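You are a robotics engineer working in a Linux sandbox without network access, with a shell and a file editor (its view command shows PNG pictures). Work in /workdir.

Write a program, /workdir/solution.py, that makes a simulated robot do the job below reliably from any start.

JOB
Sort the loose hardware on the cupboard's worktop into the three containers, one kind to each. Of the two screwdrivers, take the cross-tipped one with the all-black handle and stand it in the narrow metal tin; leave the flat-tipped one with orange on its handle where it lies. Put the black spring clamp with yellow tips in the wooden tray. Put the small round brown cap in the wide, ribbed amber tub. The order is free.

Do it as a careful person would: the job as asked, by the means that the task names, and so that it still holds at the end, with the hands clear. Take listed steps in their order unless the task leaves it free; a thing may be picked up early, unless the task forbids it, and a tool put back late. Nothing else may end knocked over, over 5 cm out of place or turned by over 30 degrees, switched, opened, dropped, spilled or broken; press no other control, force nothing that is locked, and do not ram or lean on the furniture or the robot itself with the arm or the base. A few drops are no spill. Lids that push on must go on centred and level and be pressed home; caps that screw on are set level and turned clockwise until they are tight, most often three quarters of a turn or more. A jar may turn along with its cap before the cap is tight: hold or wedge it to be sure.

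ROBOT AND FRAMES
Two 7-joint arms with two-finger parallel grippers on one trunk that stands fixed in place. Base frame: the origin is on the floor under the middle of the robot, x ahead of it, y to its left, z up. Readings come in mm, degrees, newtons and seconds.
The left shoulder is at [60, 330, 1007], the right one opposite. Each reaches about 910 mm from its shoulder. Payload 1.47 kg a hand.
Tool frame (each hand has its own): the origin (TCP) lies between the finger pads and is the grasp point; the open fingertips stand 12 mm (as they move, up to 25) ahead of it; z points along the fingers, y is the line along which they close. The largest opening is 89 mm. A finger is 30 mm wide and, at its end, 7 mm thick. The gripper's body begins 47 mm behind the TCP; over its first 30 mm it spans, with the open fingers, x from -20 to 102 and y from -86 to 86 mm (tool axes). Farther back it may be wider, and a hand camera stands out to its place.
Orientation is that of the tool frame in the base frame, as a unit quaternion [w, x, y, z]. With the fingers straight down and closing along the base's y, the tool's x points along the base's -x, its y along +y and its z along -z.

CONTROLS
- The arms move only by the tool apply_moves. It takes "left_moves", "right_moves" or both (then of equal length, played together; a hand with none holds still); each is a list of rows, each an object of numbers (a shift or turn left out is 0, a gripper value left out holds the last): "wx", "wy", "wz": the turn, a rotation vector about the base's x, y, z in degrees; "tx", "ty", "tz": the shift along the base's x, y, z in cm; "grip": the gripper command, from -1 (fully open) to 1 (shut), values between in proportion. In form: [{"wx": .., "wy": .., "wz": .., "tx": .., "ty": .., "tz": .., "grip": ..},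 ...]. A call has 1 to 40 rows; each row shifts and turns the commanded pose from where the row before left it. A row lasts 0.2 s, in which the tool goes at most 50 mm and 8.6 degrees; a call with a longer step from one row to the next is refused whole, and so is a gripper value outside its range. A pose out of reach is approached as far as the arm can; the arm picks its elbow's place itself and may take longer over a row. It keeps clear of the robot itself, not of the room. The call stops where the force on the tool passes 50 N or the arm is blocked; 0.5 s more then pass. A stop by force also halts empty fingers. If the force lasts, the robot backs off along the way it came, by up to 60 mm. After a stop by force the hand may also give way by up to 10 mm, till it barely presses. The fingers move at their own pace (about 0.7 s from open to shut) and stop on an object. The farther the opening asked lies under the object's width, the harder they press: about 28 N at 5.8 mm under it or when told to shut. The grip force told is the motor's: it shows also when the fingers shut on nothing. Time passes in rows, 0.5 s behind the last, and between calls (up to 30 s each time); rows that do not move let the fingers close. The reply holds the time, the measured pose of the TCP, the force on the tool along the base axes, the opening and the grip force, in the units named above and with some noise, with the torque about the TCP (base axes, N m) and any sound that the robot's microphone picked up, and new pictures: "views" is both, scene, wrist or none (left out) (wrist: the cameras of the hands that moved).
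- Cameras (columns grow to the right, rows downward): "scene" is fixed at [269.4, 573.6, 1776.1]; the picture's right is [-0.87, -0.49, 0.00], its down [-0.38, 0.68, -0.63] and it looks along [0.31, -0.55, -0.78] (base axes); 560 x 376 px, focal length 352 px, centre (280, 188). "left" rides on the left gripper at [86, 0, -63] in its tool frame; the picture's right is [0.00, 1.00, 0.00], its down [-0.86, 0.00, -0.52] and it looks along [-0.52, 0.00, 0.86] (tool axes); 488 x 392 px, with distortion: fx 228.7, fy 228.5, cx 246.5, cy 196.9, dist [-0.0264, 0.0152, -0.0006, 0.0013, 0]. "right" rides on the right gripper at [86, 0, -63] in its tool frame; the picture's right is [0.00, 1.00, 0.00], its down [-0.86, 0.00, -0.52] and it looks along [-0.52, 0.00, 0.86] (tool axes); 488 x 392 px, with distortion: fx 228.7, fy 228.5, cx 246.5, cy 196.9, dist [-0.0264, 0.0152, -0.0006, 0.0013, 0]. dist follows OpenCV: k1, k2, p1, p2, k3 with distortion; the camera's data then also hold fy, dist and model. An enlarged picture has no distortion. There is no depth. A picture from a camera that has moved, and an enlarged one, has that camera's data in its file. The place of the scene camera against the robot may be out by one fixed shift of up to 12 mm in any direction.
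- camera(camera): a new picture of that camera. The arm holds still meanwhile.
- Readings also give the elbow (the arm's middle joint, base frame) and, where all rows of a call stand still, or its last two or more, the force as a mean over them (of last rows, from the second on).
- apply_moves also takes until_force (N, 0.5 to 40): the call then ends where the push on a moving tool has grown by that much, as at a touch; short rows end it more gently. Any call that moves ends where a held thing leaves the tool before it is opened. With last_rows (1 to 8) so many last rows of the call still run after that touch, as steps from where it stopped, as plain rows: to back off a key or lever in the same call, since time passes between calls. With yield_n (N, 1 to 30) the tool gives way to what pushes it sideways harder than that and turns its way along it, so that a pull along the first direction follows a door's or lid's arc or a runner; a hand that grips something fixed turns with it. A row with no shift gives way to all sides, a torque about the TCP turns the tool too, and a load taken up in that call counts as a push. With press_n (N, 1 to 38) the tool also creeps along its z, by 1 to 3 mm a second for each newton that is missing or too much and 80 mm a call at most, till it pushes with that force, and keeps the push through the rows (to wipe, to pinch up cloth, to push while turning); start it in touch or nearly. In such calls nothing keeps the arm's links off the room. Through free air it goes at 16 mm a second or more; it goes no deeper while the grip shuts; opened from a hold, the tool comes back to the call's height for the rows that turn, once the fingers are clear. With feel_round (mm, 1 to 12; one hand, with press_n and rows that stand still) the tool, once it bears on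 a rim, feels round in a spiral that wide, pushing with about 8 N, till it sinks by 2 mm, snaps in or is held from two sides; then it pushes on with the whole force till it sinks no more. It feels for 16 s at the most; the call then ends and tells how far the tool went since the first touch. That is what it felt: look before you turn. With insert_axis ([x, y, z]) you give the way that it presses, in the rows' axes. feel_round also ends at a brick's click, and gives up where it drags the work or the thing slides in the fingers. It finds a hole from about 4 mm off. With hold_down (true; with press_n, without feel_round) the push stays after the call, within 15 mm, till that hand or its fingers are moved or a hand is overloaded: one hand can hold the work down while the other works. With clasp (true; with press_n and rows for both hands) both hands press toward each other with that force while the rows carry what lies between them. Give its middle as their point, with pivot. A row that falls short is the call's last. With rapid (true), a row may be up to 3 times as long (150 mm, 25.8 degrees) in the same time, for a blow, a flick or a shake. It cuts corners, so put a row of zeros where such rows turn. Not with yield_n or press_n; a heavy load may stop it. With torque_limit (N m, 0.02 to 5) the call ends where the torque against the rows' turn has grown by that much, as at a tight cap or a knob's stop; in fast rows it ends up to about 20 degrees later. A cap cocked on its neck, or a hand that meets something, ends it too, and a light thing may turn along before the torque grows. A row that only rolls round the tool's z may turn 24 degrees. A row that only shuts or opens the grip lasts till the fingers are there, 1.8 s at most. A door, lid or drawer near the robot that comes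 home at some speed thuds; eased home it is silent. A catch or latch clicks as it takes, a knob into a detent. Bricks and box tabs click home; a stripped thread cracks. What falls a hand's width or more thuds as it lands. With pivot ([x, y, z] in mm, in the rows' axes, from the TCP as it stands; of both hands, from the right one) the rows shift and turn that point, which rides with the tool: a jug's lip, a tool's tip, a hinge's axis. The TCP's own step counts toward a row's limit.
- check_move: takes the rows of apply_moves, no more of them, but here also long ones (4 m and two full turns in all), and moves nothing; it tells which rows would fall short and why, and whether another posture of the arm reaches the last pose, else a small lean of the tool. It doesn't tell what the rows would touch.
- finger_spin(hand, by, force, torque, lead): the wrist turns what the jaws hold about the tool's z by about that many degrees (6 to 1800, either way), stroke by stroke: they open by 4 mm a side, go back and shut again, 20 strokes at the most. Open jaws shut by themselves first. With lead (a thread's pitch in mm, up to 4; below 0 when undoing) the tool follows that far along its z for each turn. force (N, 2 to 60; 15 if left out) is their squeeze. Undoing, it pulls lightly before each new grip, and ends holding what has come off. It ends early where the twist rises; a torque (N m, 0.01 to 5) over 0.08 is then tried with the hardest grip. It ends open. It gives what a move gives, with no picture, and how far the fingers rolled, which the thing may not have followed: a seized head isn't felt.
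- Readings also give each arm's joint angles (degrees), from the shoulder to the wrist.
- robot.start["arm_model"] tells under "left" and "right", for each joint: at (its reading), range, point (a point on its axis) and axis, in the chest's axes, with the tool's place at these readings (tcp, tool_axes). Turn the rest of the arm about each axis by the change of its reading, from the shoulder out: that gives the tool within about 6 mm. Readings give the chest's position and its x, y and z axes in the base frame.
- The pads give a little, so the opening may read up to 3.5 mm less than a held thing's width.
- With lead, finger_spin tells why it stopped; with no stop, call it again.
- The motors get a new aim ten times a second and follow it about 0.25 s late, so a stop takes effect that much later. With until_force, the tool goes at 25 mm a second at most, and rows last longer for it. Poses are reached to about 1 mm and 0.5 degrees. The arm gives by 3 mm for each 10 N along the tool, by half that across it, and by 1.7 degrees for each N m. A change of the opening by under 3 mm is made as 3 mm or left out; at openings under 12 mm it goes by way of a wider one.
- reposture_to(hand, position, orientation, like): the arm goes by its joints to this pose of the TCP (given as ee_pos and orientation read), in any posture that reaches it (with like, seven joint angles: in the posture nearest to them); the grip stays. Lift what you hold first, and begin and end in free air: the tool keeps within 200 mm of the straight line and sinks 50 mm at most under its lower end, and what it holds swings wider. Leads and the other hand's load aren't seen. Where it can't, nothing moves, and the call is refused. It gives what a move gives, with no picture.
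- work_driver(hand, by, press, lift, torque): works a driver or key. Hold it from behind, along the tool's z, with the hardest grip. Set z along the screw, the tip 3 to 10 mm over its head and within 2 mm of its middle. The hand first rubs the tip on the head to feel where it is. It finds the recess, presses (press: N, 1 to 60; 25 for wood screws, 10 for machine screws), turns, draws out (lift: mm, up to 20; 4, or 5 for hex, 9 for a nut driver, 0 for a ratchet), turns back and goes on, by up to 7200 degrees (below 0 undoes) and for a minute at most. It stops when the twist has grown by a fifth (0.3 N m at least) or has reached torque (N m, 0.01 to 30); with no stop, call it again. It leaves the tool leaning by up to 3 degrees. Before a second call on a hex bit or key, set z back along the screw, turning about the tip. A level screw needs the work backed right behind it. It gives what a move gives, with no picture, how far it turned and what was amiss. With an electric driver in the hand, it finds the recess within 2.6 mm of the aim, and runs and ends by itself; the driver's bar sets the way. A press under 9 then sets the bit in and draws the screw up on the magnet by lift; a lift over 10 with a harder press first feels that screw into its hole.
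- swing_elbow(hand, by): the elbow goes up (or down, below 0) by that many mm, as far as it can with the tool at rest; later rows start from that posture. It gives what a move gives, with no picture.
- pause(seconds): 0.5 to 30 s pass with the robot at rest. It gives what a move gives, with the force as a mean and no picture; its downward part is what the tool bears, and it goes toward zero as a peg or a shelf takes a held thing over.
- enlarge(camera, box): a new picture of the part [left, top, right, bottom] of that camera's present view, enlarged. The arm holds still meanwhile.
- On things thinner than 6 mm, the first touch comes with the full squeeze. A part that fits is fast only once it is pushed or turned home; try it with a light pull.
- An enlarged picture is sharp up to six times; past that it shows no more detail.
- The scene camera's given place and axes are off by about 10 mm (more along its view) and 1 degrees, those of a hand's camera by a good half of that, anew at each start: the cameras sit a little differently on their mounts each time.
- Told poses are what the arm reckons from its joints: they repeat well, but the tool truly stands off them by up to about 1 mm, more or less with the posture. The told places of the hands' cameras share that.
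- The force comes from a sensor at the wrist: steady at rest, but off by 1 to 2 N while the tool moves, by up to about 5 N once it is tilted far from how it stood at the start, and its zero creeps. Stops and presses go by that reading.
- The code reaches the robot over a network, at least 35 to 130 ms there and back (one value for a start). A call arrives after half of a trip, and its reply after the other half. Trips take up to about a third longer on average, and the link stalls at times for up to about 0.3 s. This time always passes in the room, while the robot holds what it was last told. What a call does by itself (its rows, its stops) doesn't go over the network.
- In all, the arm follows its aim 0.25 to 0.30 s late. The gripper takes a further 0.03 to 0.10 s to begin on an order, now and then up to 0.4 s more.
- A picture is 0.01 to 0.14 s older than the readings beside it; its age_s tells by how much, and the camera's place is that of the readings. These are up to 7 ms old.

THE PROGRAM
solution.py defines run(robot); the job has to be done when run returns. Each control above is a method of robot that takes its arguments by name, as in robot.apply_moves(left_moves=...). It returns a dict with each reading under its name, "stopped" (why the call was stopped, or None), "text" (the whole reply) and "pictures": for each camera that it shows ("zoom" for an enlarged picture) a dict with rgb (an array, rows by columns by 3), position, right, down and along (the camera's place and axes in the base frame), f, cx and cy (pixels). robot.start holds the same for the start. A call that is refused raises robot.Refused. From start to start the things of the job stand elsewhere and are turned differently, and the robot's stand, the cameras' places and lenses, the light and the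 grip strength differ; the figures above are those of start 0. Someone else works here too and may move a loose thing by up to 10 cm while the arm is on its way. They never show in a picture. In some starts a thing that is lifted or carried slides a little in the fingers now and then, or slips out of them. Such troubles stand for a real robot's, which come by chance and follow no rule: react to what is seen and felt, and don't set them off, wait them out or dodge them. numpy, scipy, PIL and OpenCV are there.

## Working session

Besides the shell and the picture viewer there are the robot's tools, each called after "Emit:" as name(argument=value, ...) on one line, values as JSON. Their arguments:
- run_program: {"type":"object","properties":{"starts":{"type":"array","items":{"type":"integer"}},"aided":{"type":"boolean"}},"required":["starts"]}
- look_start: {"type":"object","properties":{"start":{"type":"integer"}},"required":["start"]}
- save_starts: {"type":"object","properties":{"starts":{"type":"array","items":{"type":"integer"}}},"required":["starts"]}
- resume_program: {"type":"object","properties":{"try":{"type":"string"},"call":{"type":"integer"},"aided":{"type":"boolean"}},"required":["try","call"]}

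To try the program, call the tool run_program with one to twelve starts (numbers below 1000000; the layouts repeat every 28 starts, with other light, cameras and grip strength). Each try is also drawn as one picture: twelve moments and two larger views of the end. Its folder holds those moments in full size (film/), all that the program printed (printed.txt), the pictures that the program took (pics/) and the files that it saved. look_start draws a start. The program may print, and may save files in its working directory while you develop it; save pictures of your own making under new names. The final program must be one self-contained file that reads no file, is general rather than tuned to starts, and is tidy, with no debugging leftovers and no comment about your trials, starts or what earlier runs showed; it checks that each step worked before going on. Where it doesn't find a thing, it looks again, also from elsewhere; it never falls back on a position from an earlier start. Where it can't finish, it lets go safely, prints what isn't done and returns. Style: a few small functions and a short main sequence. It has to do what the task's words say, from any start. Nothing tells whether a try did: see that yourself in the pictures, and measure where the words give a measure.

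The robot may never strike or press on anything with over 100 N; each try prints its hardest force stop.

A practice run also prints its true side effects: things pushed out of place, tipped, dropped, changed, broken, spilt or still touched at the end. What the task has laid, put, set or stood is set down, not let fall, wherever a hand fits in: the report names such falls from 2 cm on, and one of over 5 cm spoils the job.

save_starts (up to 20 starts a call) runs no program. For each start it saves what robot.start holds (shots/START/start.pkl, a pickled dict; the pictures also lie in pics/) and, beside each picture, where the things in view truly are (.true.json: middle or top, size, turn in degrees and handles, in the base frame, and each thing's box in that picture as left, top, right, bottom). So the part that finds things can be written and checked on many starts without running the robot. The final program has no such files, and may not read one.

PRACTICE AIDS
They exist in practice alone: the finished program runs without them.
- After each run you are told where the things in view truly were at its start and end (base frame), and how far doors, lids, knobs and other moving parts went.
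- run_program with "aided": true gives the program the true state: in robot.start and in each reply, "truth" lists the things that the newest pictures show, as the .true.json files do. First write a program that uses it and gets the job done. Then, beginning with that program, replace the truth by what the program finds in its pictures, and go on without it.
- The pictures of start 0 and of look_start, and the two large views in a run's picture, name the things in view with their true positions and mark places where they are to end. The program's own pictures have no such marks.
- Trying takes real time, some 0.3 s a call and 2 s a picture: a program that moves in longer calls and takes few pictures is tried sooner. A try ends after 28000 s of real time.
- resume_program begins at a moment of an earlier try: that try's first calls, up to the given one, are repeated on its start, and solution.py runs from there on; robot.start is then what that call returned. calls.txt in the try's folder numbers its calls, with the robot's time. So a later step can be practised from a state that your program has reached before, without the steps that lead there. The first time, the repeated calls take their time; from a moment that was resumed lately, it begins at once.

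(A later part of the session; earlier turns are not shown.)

View /workdir/my/m_s0.png

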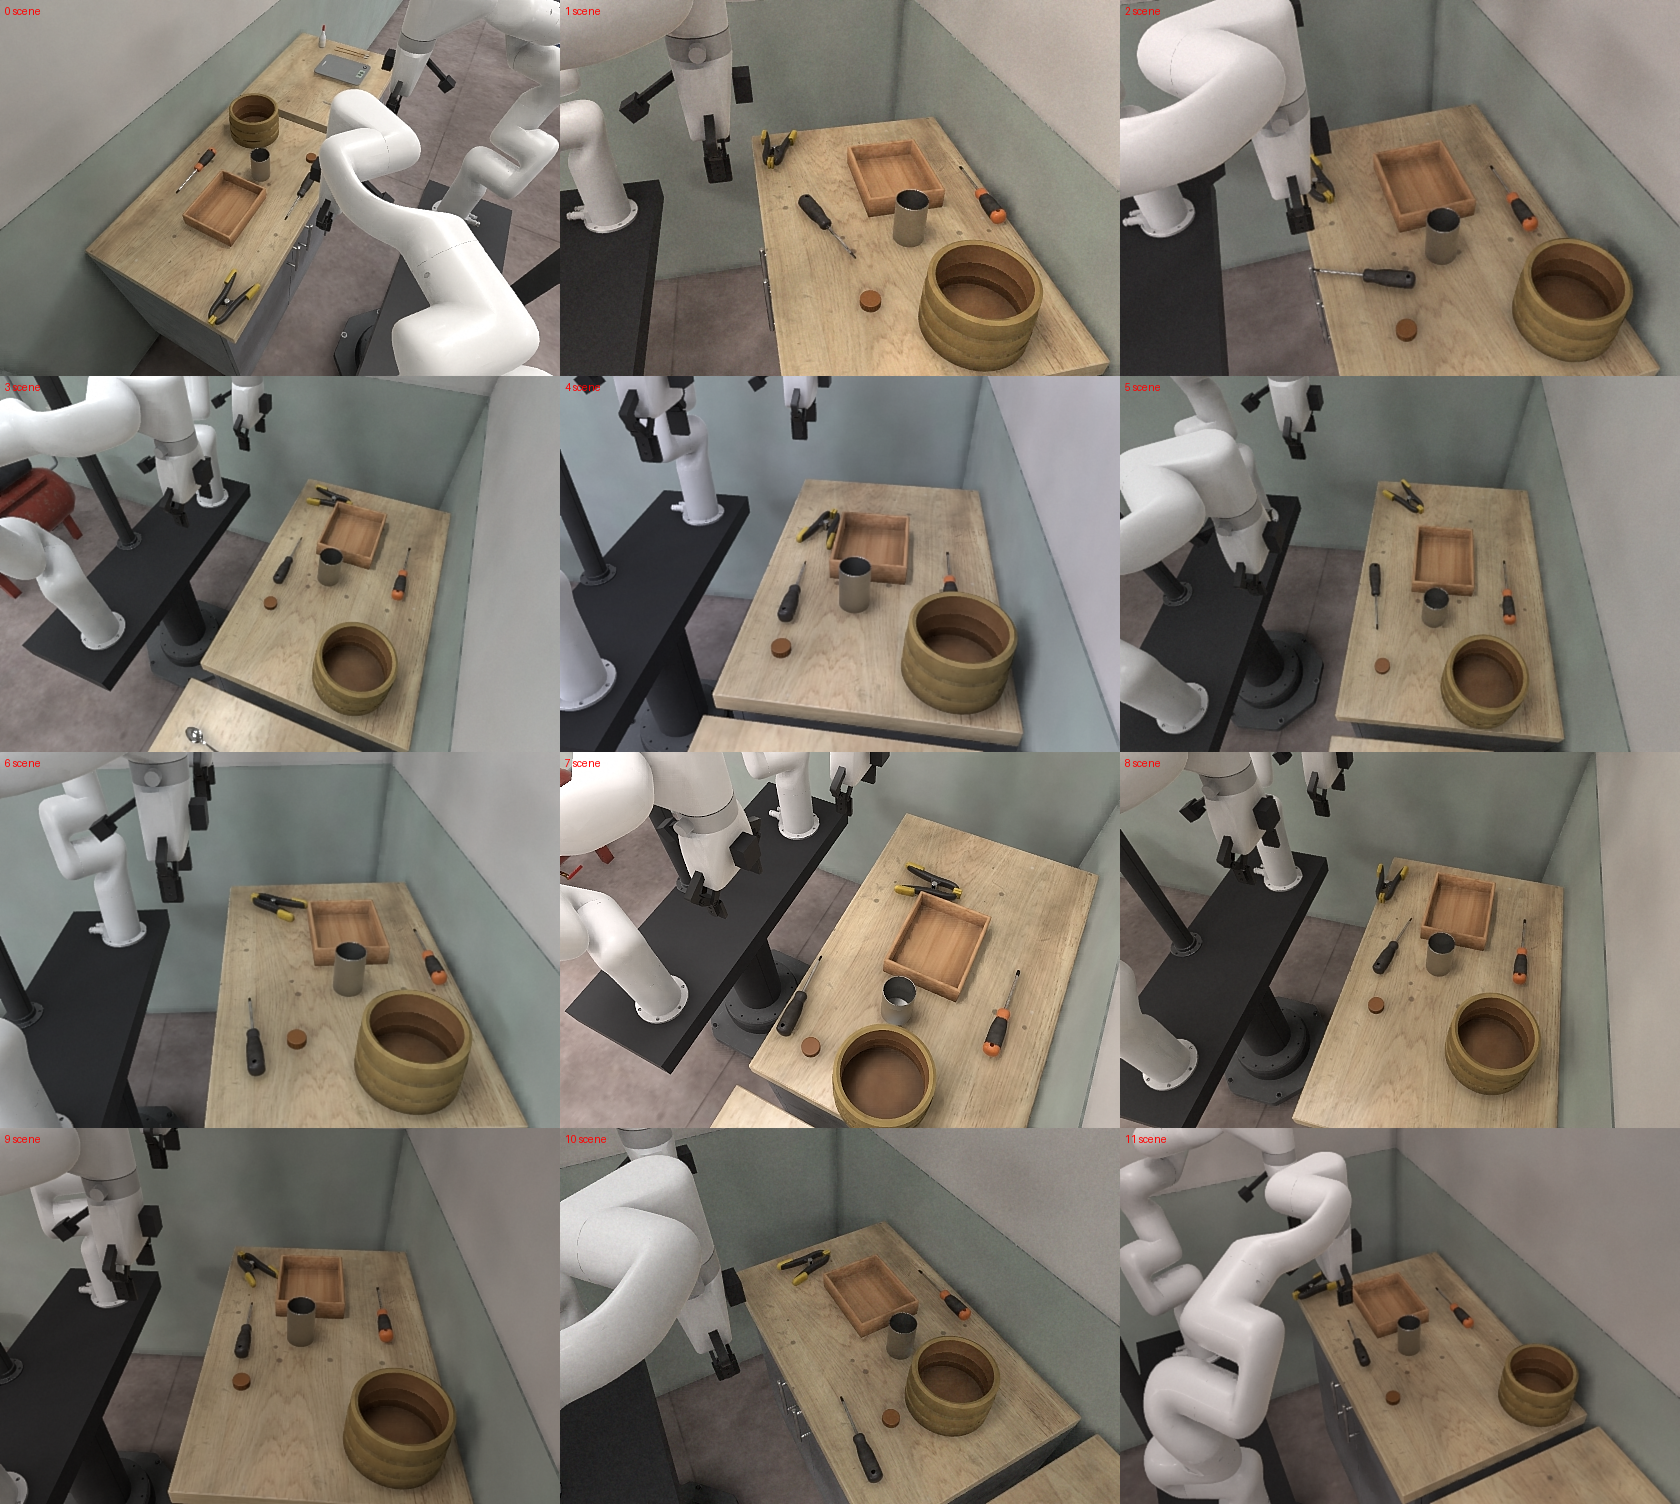

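View /workdir/my/m_r0.png

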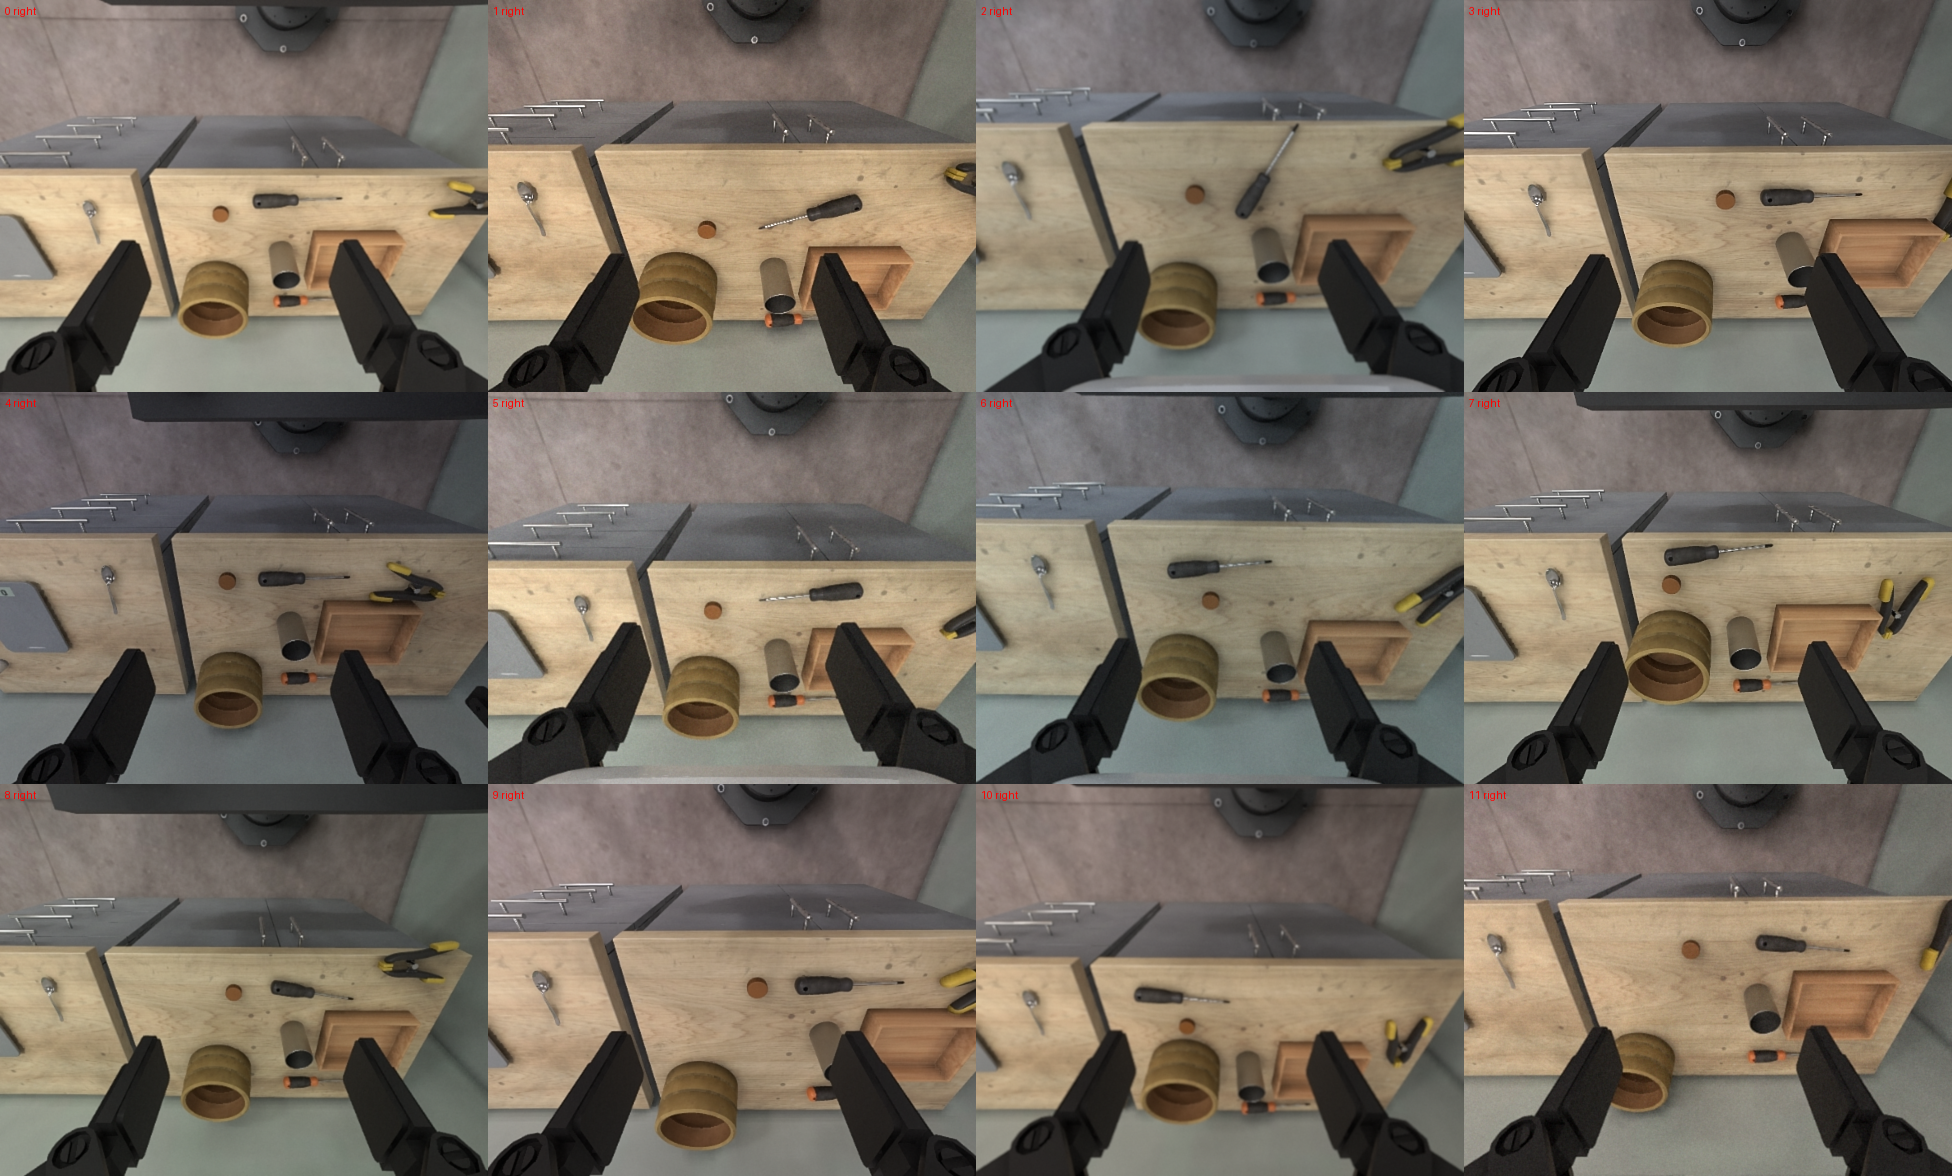

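```bash
cd /workdir; cat > my/base.py <<'E'
import numpy as np, pickle, time
from scipy.spatial.transform import Rotation as Rot
def unit(v): v=np.asarray(v,float); return v/np.linalg.norm(v)
def frame(yaw,tilt=0):
    """tool x points to azimuth yaw; fingers lean toward that azimuth by tilt"""
    return (Rot.from_euler('z',yaw,degrees=True)*Rot.from_euler('y',-tilt,degrees=True)*Rot.from_euler('x',180,degrees=True)).as_matrix()
class Bot:
    def __init__(s,robot):
        s.r=robot; s.st=dict(robot.start); s.log=[]
    def upd(s,rep):
        s.st.update({k:v for k,v in rep.items() if k!='pictures'}); return rep
    def pose(s,h):
        q=s.st[h+'_orientation']
        return np.array(s.st[h+'_ee_pos'],float),Rot.from_quat([q[1],q[2],q[3],q[0]]).as_matrix()
    def rows(s,h,p,R,grip=None,step=45,turn=8,via=None):
        p0,R0=s.pose(h)
        d=np.array(p)-p0; w=Rot.from_matrix(R@R0.T).as_rotvec(degrees=True)
        n=int(max(1,np.ceil(np.linalg.norm(d)/step),np.ceil(np.linalg.norm(w)/turn)))
        row=dict(tx=d[0]/n/10,ty=d[1]/n/10,tz=d[2]/n/10,wx=w[0]/n,wy=w[1]/n,wz=w[2]/n)
        if grip is not None: row['grip']=grip
        return [dict(row) for _ in range(n)]
    def go(s,h,p,R,grip=None,step=45,turn=8,**kw):
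        rows=s.rows(h,p,R,grip,step,turn)
        for i in range(0,len(rows),40):
            rep=s.upd(s.r.apply_moves(**{h+'_moves':rows[i:i+40]},**kw))
            if rep['stopped']: break
        p1,R1=s.pose(h)
        print('go',h,np.round(p),'err',np.round(p1-p,1),round(np.degrees(Rot.from_matrix(R1@R.T).magnitude()),1),rep['stopped'],s.st[h+'_joint angles'],'F',s.st[h+'_force'],'w',s.st[h+'_width'])
        return rep
    def grip(s,h,g):
        rep=s.upd(s.r.apply_moves(**{h+'_moves':[dict(grip=g)]}));print('grip',h,g,s.st[h+'_width'],s.st[h+'_finger_force']);return rep
    def pic(s,c,tag='',box=None):
        rep=s.upd(s.r.camera(camera=c) if box is None else s.r.enlarge(camera=c,box=box))
        p=list(rep['pictures'].values())[0]
        s.log.append(dict(tag=tag,cam=c,pic=p,st={k:v for k,v in s.st.items() if k not in('pictures',)}))
        print('pic',tag,c,p['rgb'].shape,{k:v for k,v in p.items() if k in('f','cx','cy')})
        return p
    def save(s): pickle.dump(s.log,open('log.pkl','wb'))
E
cat my/base.py > solution.py; cat >> solution.py <<'E'
def run(robot):
    b=Bot(robot)
    print([m for m in dir(robot) if not m.startswith('_')])
    rep=robot.check_move(right_moves=[dict(wz=-90),dict(wz=-90),dict(tx=60)]);print(rep)
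    rep=robot.check_move(right_moves=[dict(wz=90),dict(wz=90)]);print(rep)
    rep=robot.check_move(left_moves=[dict(wz=90),dict(wz=90)]);print(rep['text'])
    rep=robot.check_move(left_moves=[dict(wz=-90),dict(wz=-90)]);print(rep['text'])
    # survey
    b.go('right',[400,-230,1220],frame(90,0))
    b.go('right',[480,-230,1200],frame(0,31))
    b.go('left',[400,230,1220],frame(-90,0))
    rep=b.go('left',[480,230,1200],frame(0,31))
    print(rep)
    b.pic('right','survey');b.pic('left','survey');b.pic('scene','survey')
    b.pic('right','full',[0,0,488,392])
    b.pic('right','half',[122,50,366,246])
    b.pic('left','full',[0,0,488,392])
    b.save()
E
```

```text
(no output)
```

Emit:
run_program(starts=[0], aided=true)

```text
start 0: the program ran to its end; ended at 13 s after 14 calls; force stops 0; side effects: none; picture: runs/003_start0/film.png
truly, at the start (base frame, mm): cross screwdriver middle [529.0, -65.0, 865.0], turned 90.0 degrees; swab tin top [690.0, -90.0, 853.0], turned 90.0 degrees; spring clamp middle [516.0, 336.0, 863.0], turned 85.0 degrees; wooden tray top [710.0, 90.0, 858.0], turned 88.0 degrees; lid middle [570.0, -240.0, 858.0], turned 90.0 degrees
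truly, at the end (base frame, mm): cross screwdriver middle [529.0, -65.0, 865.0], turned 90.0 degrees; swab tin top [690.0, -90.0, 853.0], turned 90.0 degrees; spring clamp middle [516.0, 336.0, 863.0], turned 85.0 degrees; wooden tray top [710.0, 90.0, 858.0], turned 88.0 degrees; lid middle [570.0, -240.0, 858.0], turned 90.0 degrees; wax tub top [819.0, -264.0, 862.0], turned 98.0 degrees; swab tin middle [690.0, -90.0, 900.0], turned 90.0 degrees; wooden tray middle [710.0, 90.0, 875.0], turned 90.0 degrees
force: 0.0\nright_joint angles: [22.5, -29.4, -3.3, 117.8, -13.1, 62.5, 22.0]\nright_elbow: [-28.9, -370.0, 1288.0]\nleft joints allow a turn about the tool's z of: [220.0, -210.0]\nchest position: [-0.2, -0.2, 1006.9]\nchest axes: [[1.0, 0.0, 0.0], [0.0, 1.0, 0.0], [0.0, 0.0, 1.0]]", 't': 12.2, 'left_ee_pos': [480.3, 229.6, 1200.9], 'left_orientation': [0.001, 0.964, -0.002, 0.267], 'left_force': [-0.3, 0.3, 0.3], 'left_ft_torque': [-0.05, -0.02, -0.03], 'left_width': 88.9, 'left_finger_force': 0.2, 'left_joint angles': [23.1, -29.2, -3.8, 117.4, -13.0, 62.6, 22.1], 'left_elbow': [-27.9, 370.9, 1287.9], 'right_ee_pos': [479.6, -230.2, 1199.9], 'right_orientation': [0.002, 0.963, 0.003, 0.268], 'right_force': [1.7, 0.6, -0.2], 'right_ft_torque': [-0.08, 0.21, -0.04], 'right_width': 88.9, 'right_finger_force': 0.0, 'right_joint angles': [22.5, -29.4, -3.3, 117.8, -13.1, 62.5, 22.0], 'right_elbow': [-28.9, -370.0, 1288.0], "left joints allow a turn about the tool's z of": [220.0, -210.0], 'chest position': [-0.2, -0.2, 1006.9], 'chest axes': [[1.0, 0.0, 0.0], [0.0, 1.0, 0.0], [0.0, 0.0, 1.0]], 'truth': [{'name': 'cross screwdriver', 'centre': [529.0, -65.0, 865.0], 'size': [204.0, 34.0, 31.0], 'yaw': 90.0, 'tilt': 0, 'foot_top_z': [850.0, 881.0], 'handles': [[530.0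, -121.0, 865.0]]}, {'name': 'swab tin', 'top': [690.0, -90.0, 853.0], 'size': [40.0, 40.0], 'yaw': 90.0}, {'name': 'spring clamp', 'centre': [516.0, 336.0, 863.0], 'size': [152.0, 43.0, 23.0], 'yaw': 85.0, 'tilt': 2, 'foot_top_z': [850.0, 876.0], 'handles': [[534.0, 297.0, 862.0]]}, {'name': 'wooden tray', 'top': [710.0, 90.0, 858.0], 'size': [190.0, 150.0], 'yaw': 88.0}, {'name': 'lid', 'centre': [570.0, -240.0, 858.0], 'size': [38.0, 38.0, 16.0], 'yaw': 90.0, 'tilt': 0, 'foot_top_z': [850.0, 866.0]}, {'name': 'swab tin', 'centre': [690.0, -90.0, 900.0], 'size': [64.0, 64.0, 100.0], 'yaw': 90.0, 'tilt': 0, 'foot_top_z': [850.0, 950.0]}, {'name': 'wooden tray', 'centre': [710.0, 90.0, 875.0], 'size': [210.0, 170.0, 50.0], 'yaw': 90.0, 'tilt': 0, 'foot_top_z': [850.0, 900.0]}], 'pictures': {}}
pic survey right (392, 488, 3) {'f': 228.7, 'cx': 246.5, 'cy': 196.9}
pic survey left (392, 488, 3) {'f': 228.7, 'cx': 246.5, 'cy': 196.9}
pic survey scene (376, 560, 3) {'f': 352.1, 'cx': 280.0, 'cy': 188.0}
pic full right (392, 488, 3) {'f': 225.8, 'cx': 247.4, 'cy': 196.4}
pic half right (392, 488, 3) {'f': 451.8, 'cx': 249.7, 'cy': 293.6}
pic full left (392, 488, 3) {'f': 225.8, 'cx': 247.4, 'cy': 196.4}
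```

```bash
cd /workdir; ls runs/003_start0 runs/003_start0/*/; cut -c1-900 runs/003_start0/printed.txt; cat runs/003_start0/calls.txt | cut -c1-200
```

```text
runs/003_start0:
calls.txt
film
film.png
log.pkl
pics
printed.txt
solution.py

runs/003_start0/film/:
00_0s.png
01_0s.png
02_6s.png
03_6s.png
04_6s.png
05_12s.png
06_12s.png
07_12s.png
08_12s.png
09_12s.png
10_13s.png
11_13s.png

runs/003_start0/pics/:
000_left.json
000_left.png
000_right.json
000_right.png
000_scene.json
000_scene.png
011_right.json
011_right.png
012_left.json
012_left.png
013_scene.json
013_scene.png
014_zoom.json
014_zoom.png
015_zoom.json
015_zoom.png
016_zoom.json
016_zoom.png
['Refused', 'start']
{'stopped': None, 'text': 'right hand would fall short: row 3 (row 3: the arm is stretched; short by 377.0 mm and 0.0 degrees; no clear posture reaches the last pose from here)', 'right hand would fall short': 'row 3 (row 3: the arm is stretched; short by 377.0 mm and 0.0 degrees; no clear posture reaches the last pose from here)', 'truth': [{'name': 'cross screwdriver', 'centre': [529.0, -65.0, 865.0], 'size': [204.0, 34.0, 31.0], 'yaw': 90.0, 'tilt': 0, 'foot_top_z': [850.0, 881.0], 'handles': [[530.0, -121.0, 865.0]]}, {'name': 'swab tin', 'top': [690.0, -90.0, 853.0], 'size': [40.0, 40.0], 'yaw': 90.0}, {'name': 'spring clamp', 'centre': [516.0, 336.0, 863.0], 'size': [152.0, 43.0, 23.0], 'yaw': 85.0, 'tilt': 2, 'foot_top_z': [850.0, 876.0], 'handles': [[534.0, 297.0, 862.0]]}, {'name': 'wooden tray', 'top': [710.0, 90.0, 858.0], 'size': [190.0, 150.0], 'yaw': 88.0}, {'name': 'lid', 
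{'stopped': None, 'text': "right hand would fall short: row 2 (row 2: the arm would meet the robot's body; short by 0.0 mm and 82.0 degrees; another posture of the arm reaches the last pose)", 'right hand would fall short': "row 2 (row 2: the arm would meet the robot's body; short by 0.0 mm and 82.0 degrees; another posture of the arm reaches the last pose)", 'truth': [{'name': 'cross screwdriver', 'centre': [529.0, -65.0, 865.0], 'size': [204.0, 34.0, 31.0], 'yaw': 90.0, 'tilt': 0, 'foot_top_z': [850.0, 881.0], 'handles': [[530.0, -121.0, 865.0]]}, {'name': 'swab tin', 'top': [690.0, -90.0, 853.0], 'size': [40.0, 40.0], 'yaw': 90.0}, {'name': 'spring clamp', 'centre': [516.0, 336.0, 863.0], 'size': [152.0, 43.0, 23.0], 'yaw': 85.0, 'tilt': 2, 'foot_top_z': [850.0, 876.0], 'handles': [[534.0, 297.0, 862.0]]}, {'name': 'wooden tray', 'top': [710.0, 90.0, 858.0], 'size': [190.0, 150.0], 'y
every row is in reach
left hand would fall short: row 2 (row 2: joint 1, 7 at its end (1 is at the shoulder); short by 0.0 mm and 79.0 degrees; another posture of the arm reaches the last pose)
go right [ 400 -230 1220] err [ 0.4 -0.1  0. ] 0.2 None [44.1, -17.6, -20.4, 91.0, -6.2, 105.6, -67.0] F [-0.1, 0.0, 0.0] w 88.9
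go right [ 480 -230 1200] err [-0.3 -0.4 -0.2] 0.3 None [22.5, -29.4, -3.3, 117.8, -13.1, 62.5, 22.2] F [1.9, 0.2, -0.2] w 88.9
go left [ 400  230 1220] err [-0.1 -0.6 -0.5] 0.2 None [44.6, -17.9, -20.6, 91.3, -6.3, 105.3, -66.8] F [0.1, -0.1, 0.0] w 88.9
go left [ 480  230 1200] err [ 0.3 -0.4  0.9] 0.3 None [23.1, -29.2, -3.8, 117.4, -13.0, 62.6, 22.1] F [-0.3, 0.3, 0.3] w 88.9
{'stopped': None, 'text': "t: 12.2\nleft_ee_pos: [480.3, 229.6, 1200.9]\nleft_orientation: [0.001, 0.964, -0.002, 0.267]\nleft_force: [-0.3, 0.3, 0.3]\nleft_ft_torque: [-0.05, -0.02, -0.03]\nleft_width: 88.9\nleft_finger_force: 0.2\nleft_joint angles: [23.1, -29.2, -3.8, 117.4, -13.0, 62.6, 22.1]\nleft_elbow: [-27.9, 370.9, 1287.9]\nright_ee_pos: [479.6, -230.2, 1199.9]\nright_orientation: [0.002, 0.963, 0.003, 0.268]\nright_force: [1.7, 0.6, -0.2]\nright_ft_torque: [-0.08, 0.21, -0.04]\nright_width: 88.9\nright_finger_force: 0.0\nright_joint angles: [22.5, -29.4, -3.3, 117.8, -13.1, 62.5, 22.0]\nright_elbow: [-28.9, -370.0, 1288.0]\nleft joints allow a turn about the tool's z of: [220.0, -210.0]\nchest position: [-0.2, -0.2, 1006.9]\nchest axes: [[1.0, 0.0, 0.0], [0.0, 1.0, 0.0], [0.0, 0.0, 1.0]]", 't': 12.2, 'left_ee_pos': [480.3, 229.6, 1200.9], 'left_orientation': [0.001, 0.964, -0.0
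pic survey right (392, 488, 3) {'f': 228.7, 'cx': 246.5, 'cy': 196.9}
pic survey left (392, 488, 3) {'f': 228.7, 'cx': 246.5, 'cy': 196.9}
pic survey scene (376, 560, 3) {'f': 352.1, 'cx': 280.0, 'cy': 188.0}
pic full right (392, 488, 3) {'f': 225.8, 'cx': 247.4, 'cy': 196.4}
pic half right (392, 488, 3) {'f': 451.8, 'cx': 249.7, 'cy': 293.6}
pic full left (392, 488, 3) {'f': 225.8, 'cx': 247.4, 'cy': 196.4}
1 0.1 s check_move
2 0.1 s check_move
3 0.2 s check_move
4 0.2 s check_move
5 3.2 s apply_moves
6 6.2 s apply_moves
7 9.2 s apply_moves
8 12.2 s apply_moves
9 12.3 s camera
10 12.4 s camera
11 12.4 s camera
12 12.5 s enlarge
13 12.6 s enlarge
14 12.7 s enlarge
```

View /workdir/runs/003_start0/film.png

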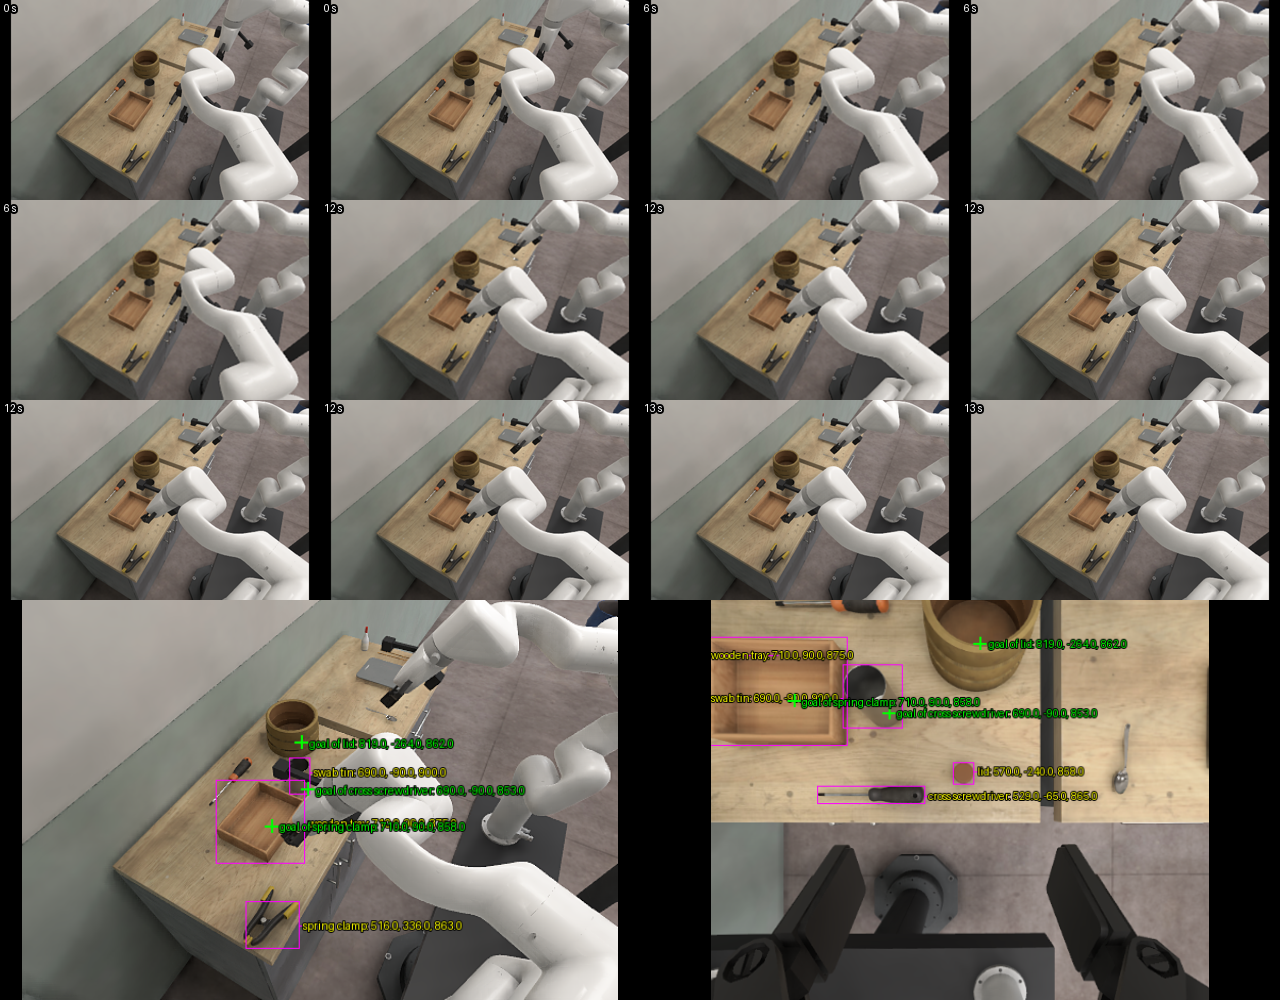

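```bash
cd /workdir; cat > my/mm.py <<'E'
import sys
from PIL import Image, ImageDraw
out=sys.argv[1]; cols=int(sys.argv[2]); sc=float(sys.argv[3]); fs=sys.argv[4:]
ims=[]
for f in fs:
    im=Image.open(f).convert('RGB')
    if sc!=1: im=im.resize((int(im.width*sc),int(im.height*sc)),Image.LANCZOS)
    ImageDraw.Draw(im).text((4,4),'/'.join(f.split('/')[-3::2]),fill=(255,0,0)); ims.append(im)
w=max(i.width for i in ims);h=max(i.height for i in ims)
M=Image.new('RGB',(w*cols,h*((len(ims)+cols-1)//cols)))
for k,i in enumerate(ims): M.paste(i,((k%cols)*w,(k//cols)*h))
M.save(out)
E
python3 my/mm.py my/a.png 3 1 runs/003_start0/pics/01[1-6]*.png; cat runs/003_start0/pics/01[145]*.json
```

```text
{"position": [520.8, -229.8, 1297.0], "right": [0.0025, -1.0, 0.0061], "down": [-1.0, -0.0025, -0.0001], "along": [0.0001, -0.0061, -1.0], "f": 228.7, "cx": 246.5, "cy": 196.9, "fy": 228.5, "dist": [-0.0264, 0.0152, -0.0006, 0.0013, 0], "model": "radial", "age_s": 0.118}{"position": [520.8, -229.9, 1297.0], "right": [0.0025, -1.0, 0.006], "down": [-1.0, -0.0025, -0.0001], "along": [0.0001, -0.006, -1.0], "f": 225.8, "cx": 247.4, "cy": 196.4, "age_s": 0.115}{"position": [520.8, -229.9, 1296.9], "right": [0.0025, -1.0, 0.006], "down": [-1.0, -0.0025, -0.0001], "along": [0.0001, -0.006, -1.0], "f": 451.8, "cx": 249.7, "cy": 293.6, "age_s": 0.095}
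```

View /workdir/my/a.png

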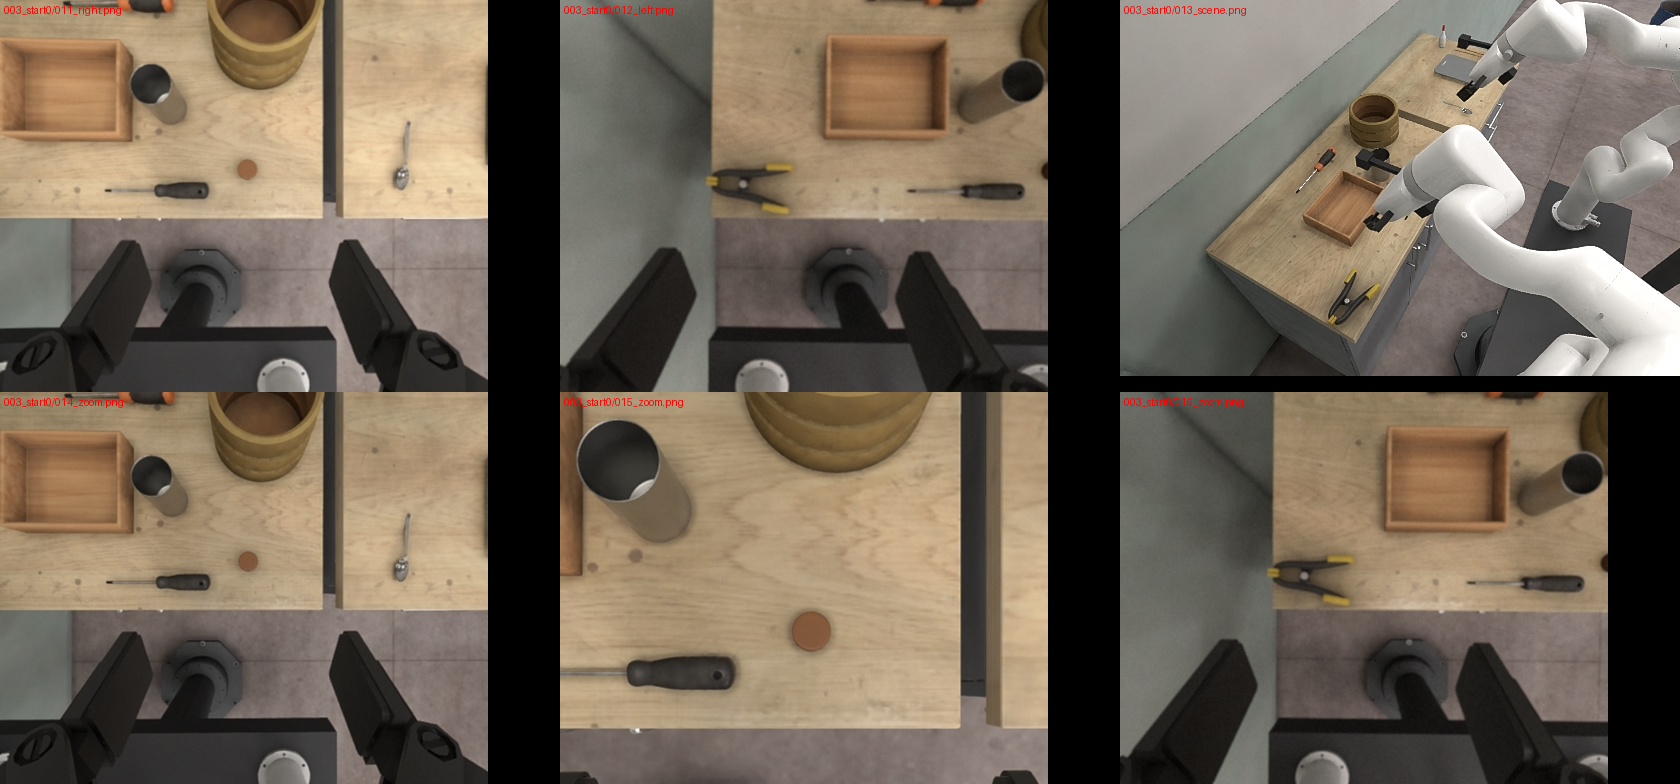

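```bash
cd /workdir; cat my/base.py > solution.py; cat >> solution.py <<'E'
def proj(p,X):
    d=np.asarray(X)-p['position']; return np.array([p['cx']+p['f']*d@p['right']/(d@p['along']),p['cy']+p['f']*d@p['down']/(d@p['along'])])
def run(robot):
    b=Bot(robot)
    sc=robot.start['pictures']['scene']
    b.go('right',[300,-400,1240],frame(180,0))
    P=np.array([560,60,1020.])
    los=unit(P+[0,30,50]-sc['position'])
    z=unit(np.array([0,0,-1.])+los*los[2]); 
    def shot(tag):
        p,R=b.pose('left'); c=proj(sc,p-R[:,2]*75)
        b.pic('scene',tag,[int(c[0]-75),int(c[1]-50),int(c[0]+75),int(c[1]+50)])
    y=los; x=np.cross(y,z); R=np.c_[x,y,z]; print(R)
    if x[0]>0: R=np.c_[-x,-y,z]
    b.go('left',P+[-50,0,120],R)
    b.go('left',P,R)
    shot('side open')
    b.grip('left',0.1); shot('side 40')
    R2=R@Rot.from_euler('z',90,degrees=True).as_matrix()
    if R2[:,0]@los<0: R2=R@Rot.from_euler('z',-90,degrees=True).as_matrix()
    b.go('left',P,R2)
    shot('front 40')
    for g in (-1,-0.3,0.55,1):
        b.grip('left',g); shot(f'front {g}')
    b.grip('left',-1)
    b.go('left',[430,138,1000],frame(0,31))
    b.pic('left','clamp',[146,96,346,256])
    b.go('left',[430,-100,1030],frame(0,31))
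    b.pic('left','driver')
    b.go('left',[330,250,1200],frame(0,31))
    b.go('right',[400,-350,1200],frame(90,0))
    b.go('right',[720,-280,1100],frame(0,31))
    b.pic('right','tub')
    b.save()
E
```

```text
(no output)
```

Emit:
run_program(starts=[4], aided=true)

```text
start 4: the program ran to its end; ended at 23 s after 25 calls; force stops 0; side effects: none; picture: runs/004_start4/film.png
truly, at the start (base frame, mm): cross screwdriver middle [460.0, -107.0, 865.0], turned 90.0 degrees; swab tin top [590.0, -127.0, 853.0], turned 90.0 degrees; spring clamp middle [461.0, 138.0, 863.0], turned 78.0 degrees; wooden tray top [610.0, 53.0, 858.0], turned 88.0 degrees; lid middle [470.0, -277.0, 858.0], turned 90.0 degrees; wooden tray middle [610.0, 53.0, 875.0], turned 90.0 degrees; swab tin middle [590.0, -127.0, 900.0], turned 90.0 degrees
truly, at the end (base frame, mm): cross screwdriver middle [460.0, -107.0, 865.0], turned 90.0 degrees; swab tin top [590.0, -127.0, 853.0], turned 90.0 degrees; spring clamp middle [461.0, 138.0, 863.0], turned 78.0 degrees; wooden tray top [610.0, 53.0, 858.0], turned 88.0 degrees; lid middle [470.0, -277.0, 858.0], turned 90.0 degrees; wax tub top [786.0, -281.0, 862.0], turned 67.0 degrees; wooden tray middle [610.0, 53.0, 875.0], turned 90.0 degrees; amber glue tub middle [786.0, -281.0, 907.0], turned 67.0 degrees; swab tin middle [590.0, -127.0, 900.0], turned 90.0 degrees; flat screwdriver middle [790.0, -27.0, 865.0], turned 90.0 degrees; teaspoon middle [500.0, -550.0, 857.0], turned 170.0 degrees
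go right [ 300 -400 1240] err [ 0.  -1.  -0.4] 0.3 None [63.3, -48.6, -30.0, 96.7, -26.9, 124.4, -153.7] F [-0.3, 0.4, 0.1] w 88.8
[[-9.94278592e-01 -9.62267590e-02  4.63734074e-02]
 [-1.06817986e-01  8.95693790e-01 -4.31650962e-01]
 [-6.93889390e-18 -4.34134824e-01 -9.00847909e-01]]
go left [ 510.   60. 1140.] err [ 0.  -0.3  0.9] 0.4 None [15.9, -1.2, 5.6, 95.8, 23.4, 74.2, -156.7] F [0.2, -0.5, 0.3] w 88.8
go left [ 560.   60. 1020.] err [ 0.2 -0.1 -0.5] 0.5 None [15.1, 8.6, 5.5, 103.3, 26.5, 58.9, -165.4] F [0.4, 0.0, 0.8] w 88.8
pic side open scene (376, 560, 3) {'f': 1732.3, 'cx': 212.8, 'cy': 587.5}
grip left 0.1 40.4 0.0
pic side 40 scene (376, 560, 3) {'f': 1732.3, 'cx': 216.5, 'cy': 587.5}
go left [ 560.   60. 1020.] err [-0.2 -0.1  0.1] 20.1 None [-31.9, 96.0, 125.9, 99.0, -82.6, 101.0, -175.5] F [-0.4, -0.8, 0.0] w 40.4
pic front 40 scene (376, 560, 3) {'f': 1732.3, 'cx': 216.5, 'cy': 587.5}
grip left -1 88.8 0.1
pic front -1 scene (376, 560, 3) {'f': 1732.3, 'cx': 216.5, 'cy': 587.5}
grip left -0.3 58.0 0.1
pic front -0.3 scene (376, 560, 3) {'f': 1732.3, 'cx': 216.5, 'cy': 587.5}
grip left 0.55 20.0 0.0
pic front 0.55 scene (376, 560, 3) {'f': 1732.3, 'cx': 216.5, 'cy': 587.5}
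grip left 1 0.0 22.8
pic front 1 scene (376, 560, 3) {'f': 1732.3, 'cx': 216.5, 'cy': 587.5}
grip left -1 88.8 0.0
go left [ 430  138 1000] err [129.6 -77.5  20.1] 126.1 None [-28.6, 99.6, 130.2, 98.5, -86.6, 106.2, -175.6] F [0.2, -0.3, 0.0] w 88.8
pic clamp left (392, 488, 3) {'f': 554.1, 'cx': 245.7, 'cy': 246.8}
go left [ 430 -100 1030] err [129.6 160.5  -9.8] 126.2 None [-28.5, 99.4, 130.2, 98.4, -86.6, 106.2, -175.5] F [0.2, 0.0, 0.5] w 88.8
pic driver left (392, 488, 3) {'f': 228.7, 'cx': 246.5, 'cy': 196.9}
go left [ 330  250 1200] err [ 229.6 -189.5 -179.8] 126.2 None [-28.5, 99.4, 130.2, 98.4, -86.6, 106.2, -175.5] F [0.1, -0.1, 0.4] w 88.8
go right [ 400 -350 1200] err [-0.1  0.4  0. ] 0.2 None [41.4, -25.4, -30.0, 98.1, -12.8, 104.1, -79.1] F [-0.1, 0.2, 0.1] w 88.8
go right [ 720 -280 1100] err [-0.2 -0.4  0.8] 0.3 None [37.3, 16.2, -37.5, 90.4, 10.8, 45.8, -2.0] F [0.1, -0.3, -0.5] w 88.8
pic tub right (392, 488, 3) {'f': 228.7, 'cx': 246.5, 'cy': 196.9}
```

```bash
cd /workdir; ls runs/004_start4/pics/; python3 my/mm.py my/a.png 3 1 $(ls runs/004_start4/pics/*.png | grep -v 000_ | sed -n '1,7p;10p')
```

```text
000_left.json
000_left.png
000_right.json
000_right.png
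000_scene.json
000_scene.png
004_zoom.json
004_zoom.png
007_zoom.json
007_zoom.png
009_zoom.json
009_zoom.png
011_zoom.json
011_zoom.png
014_zoom.json
014_zoom.png
016_zoom.json
016_zoom.png
018_zoom.json
018_zoom.png
021_zoom.json
021_zoom.png
024_left.json
024_left.png
029_right.json
029_right.png
```

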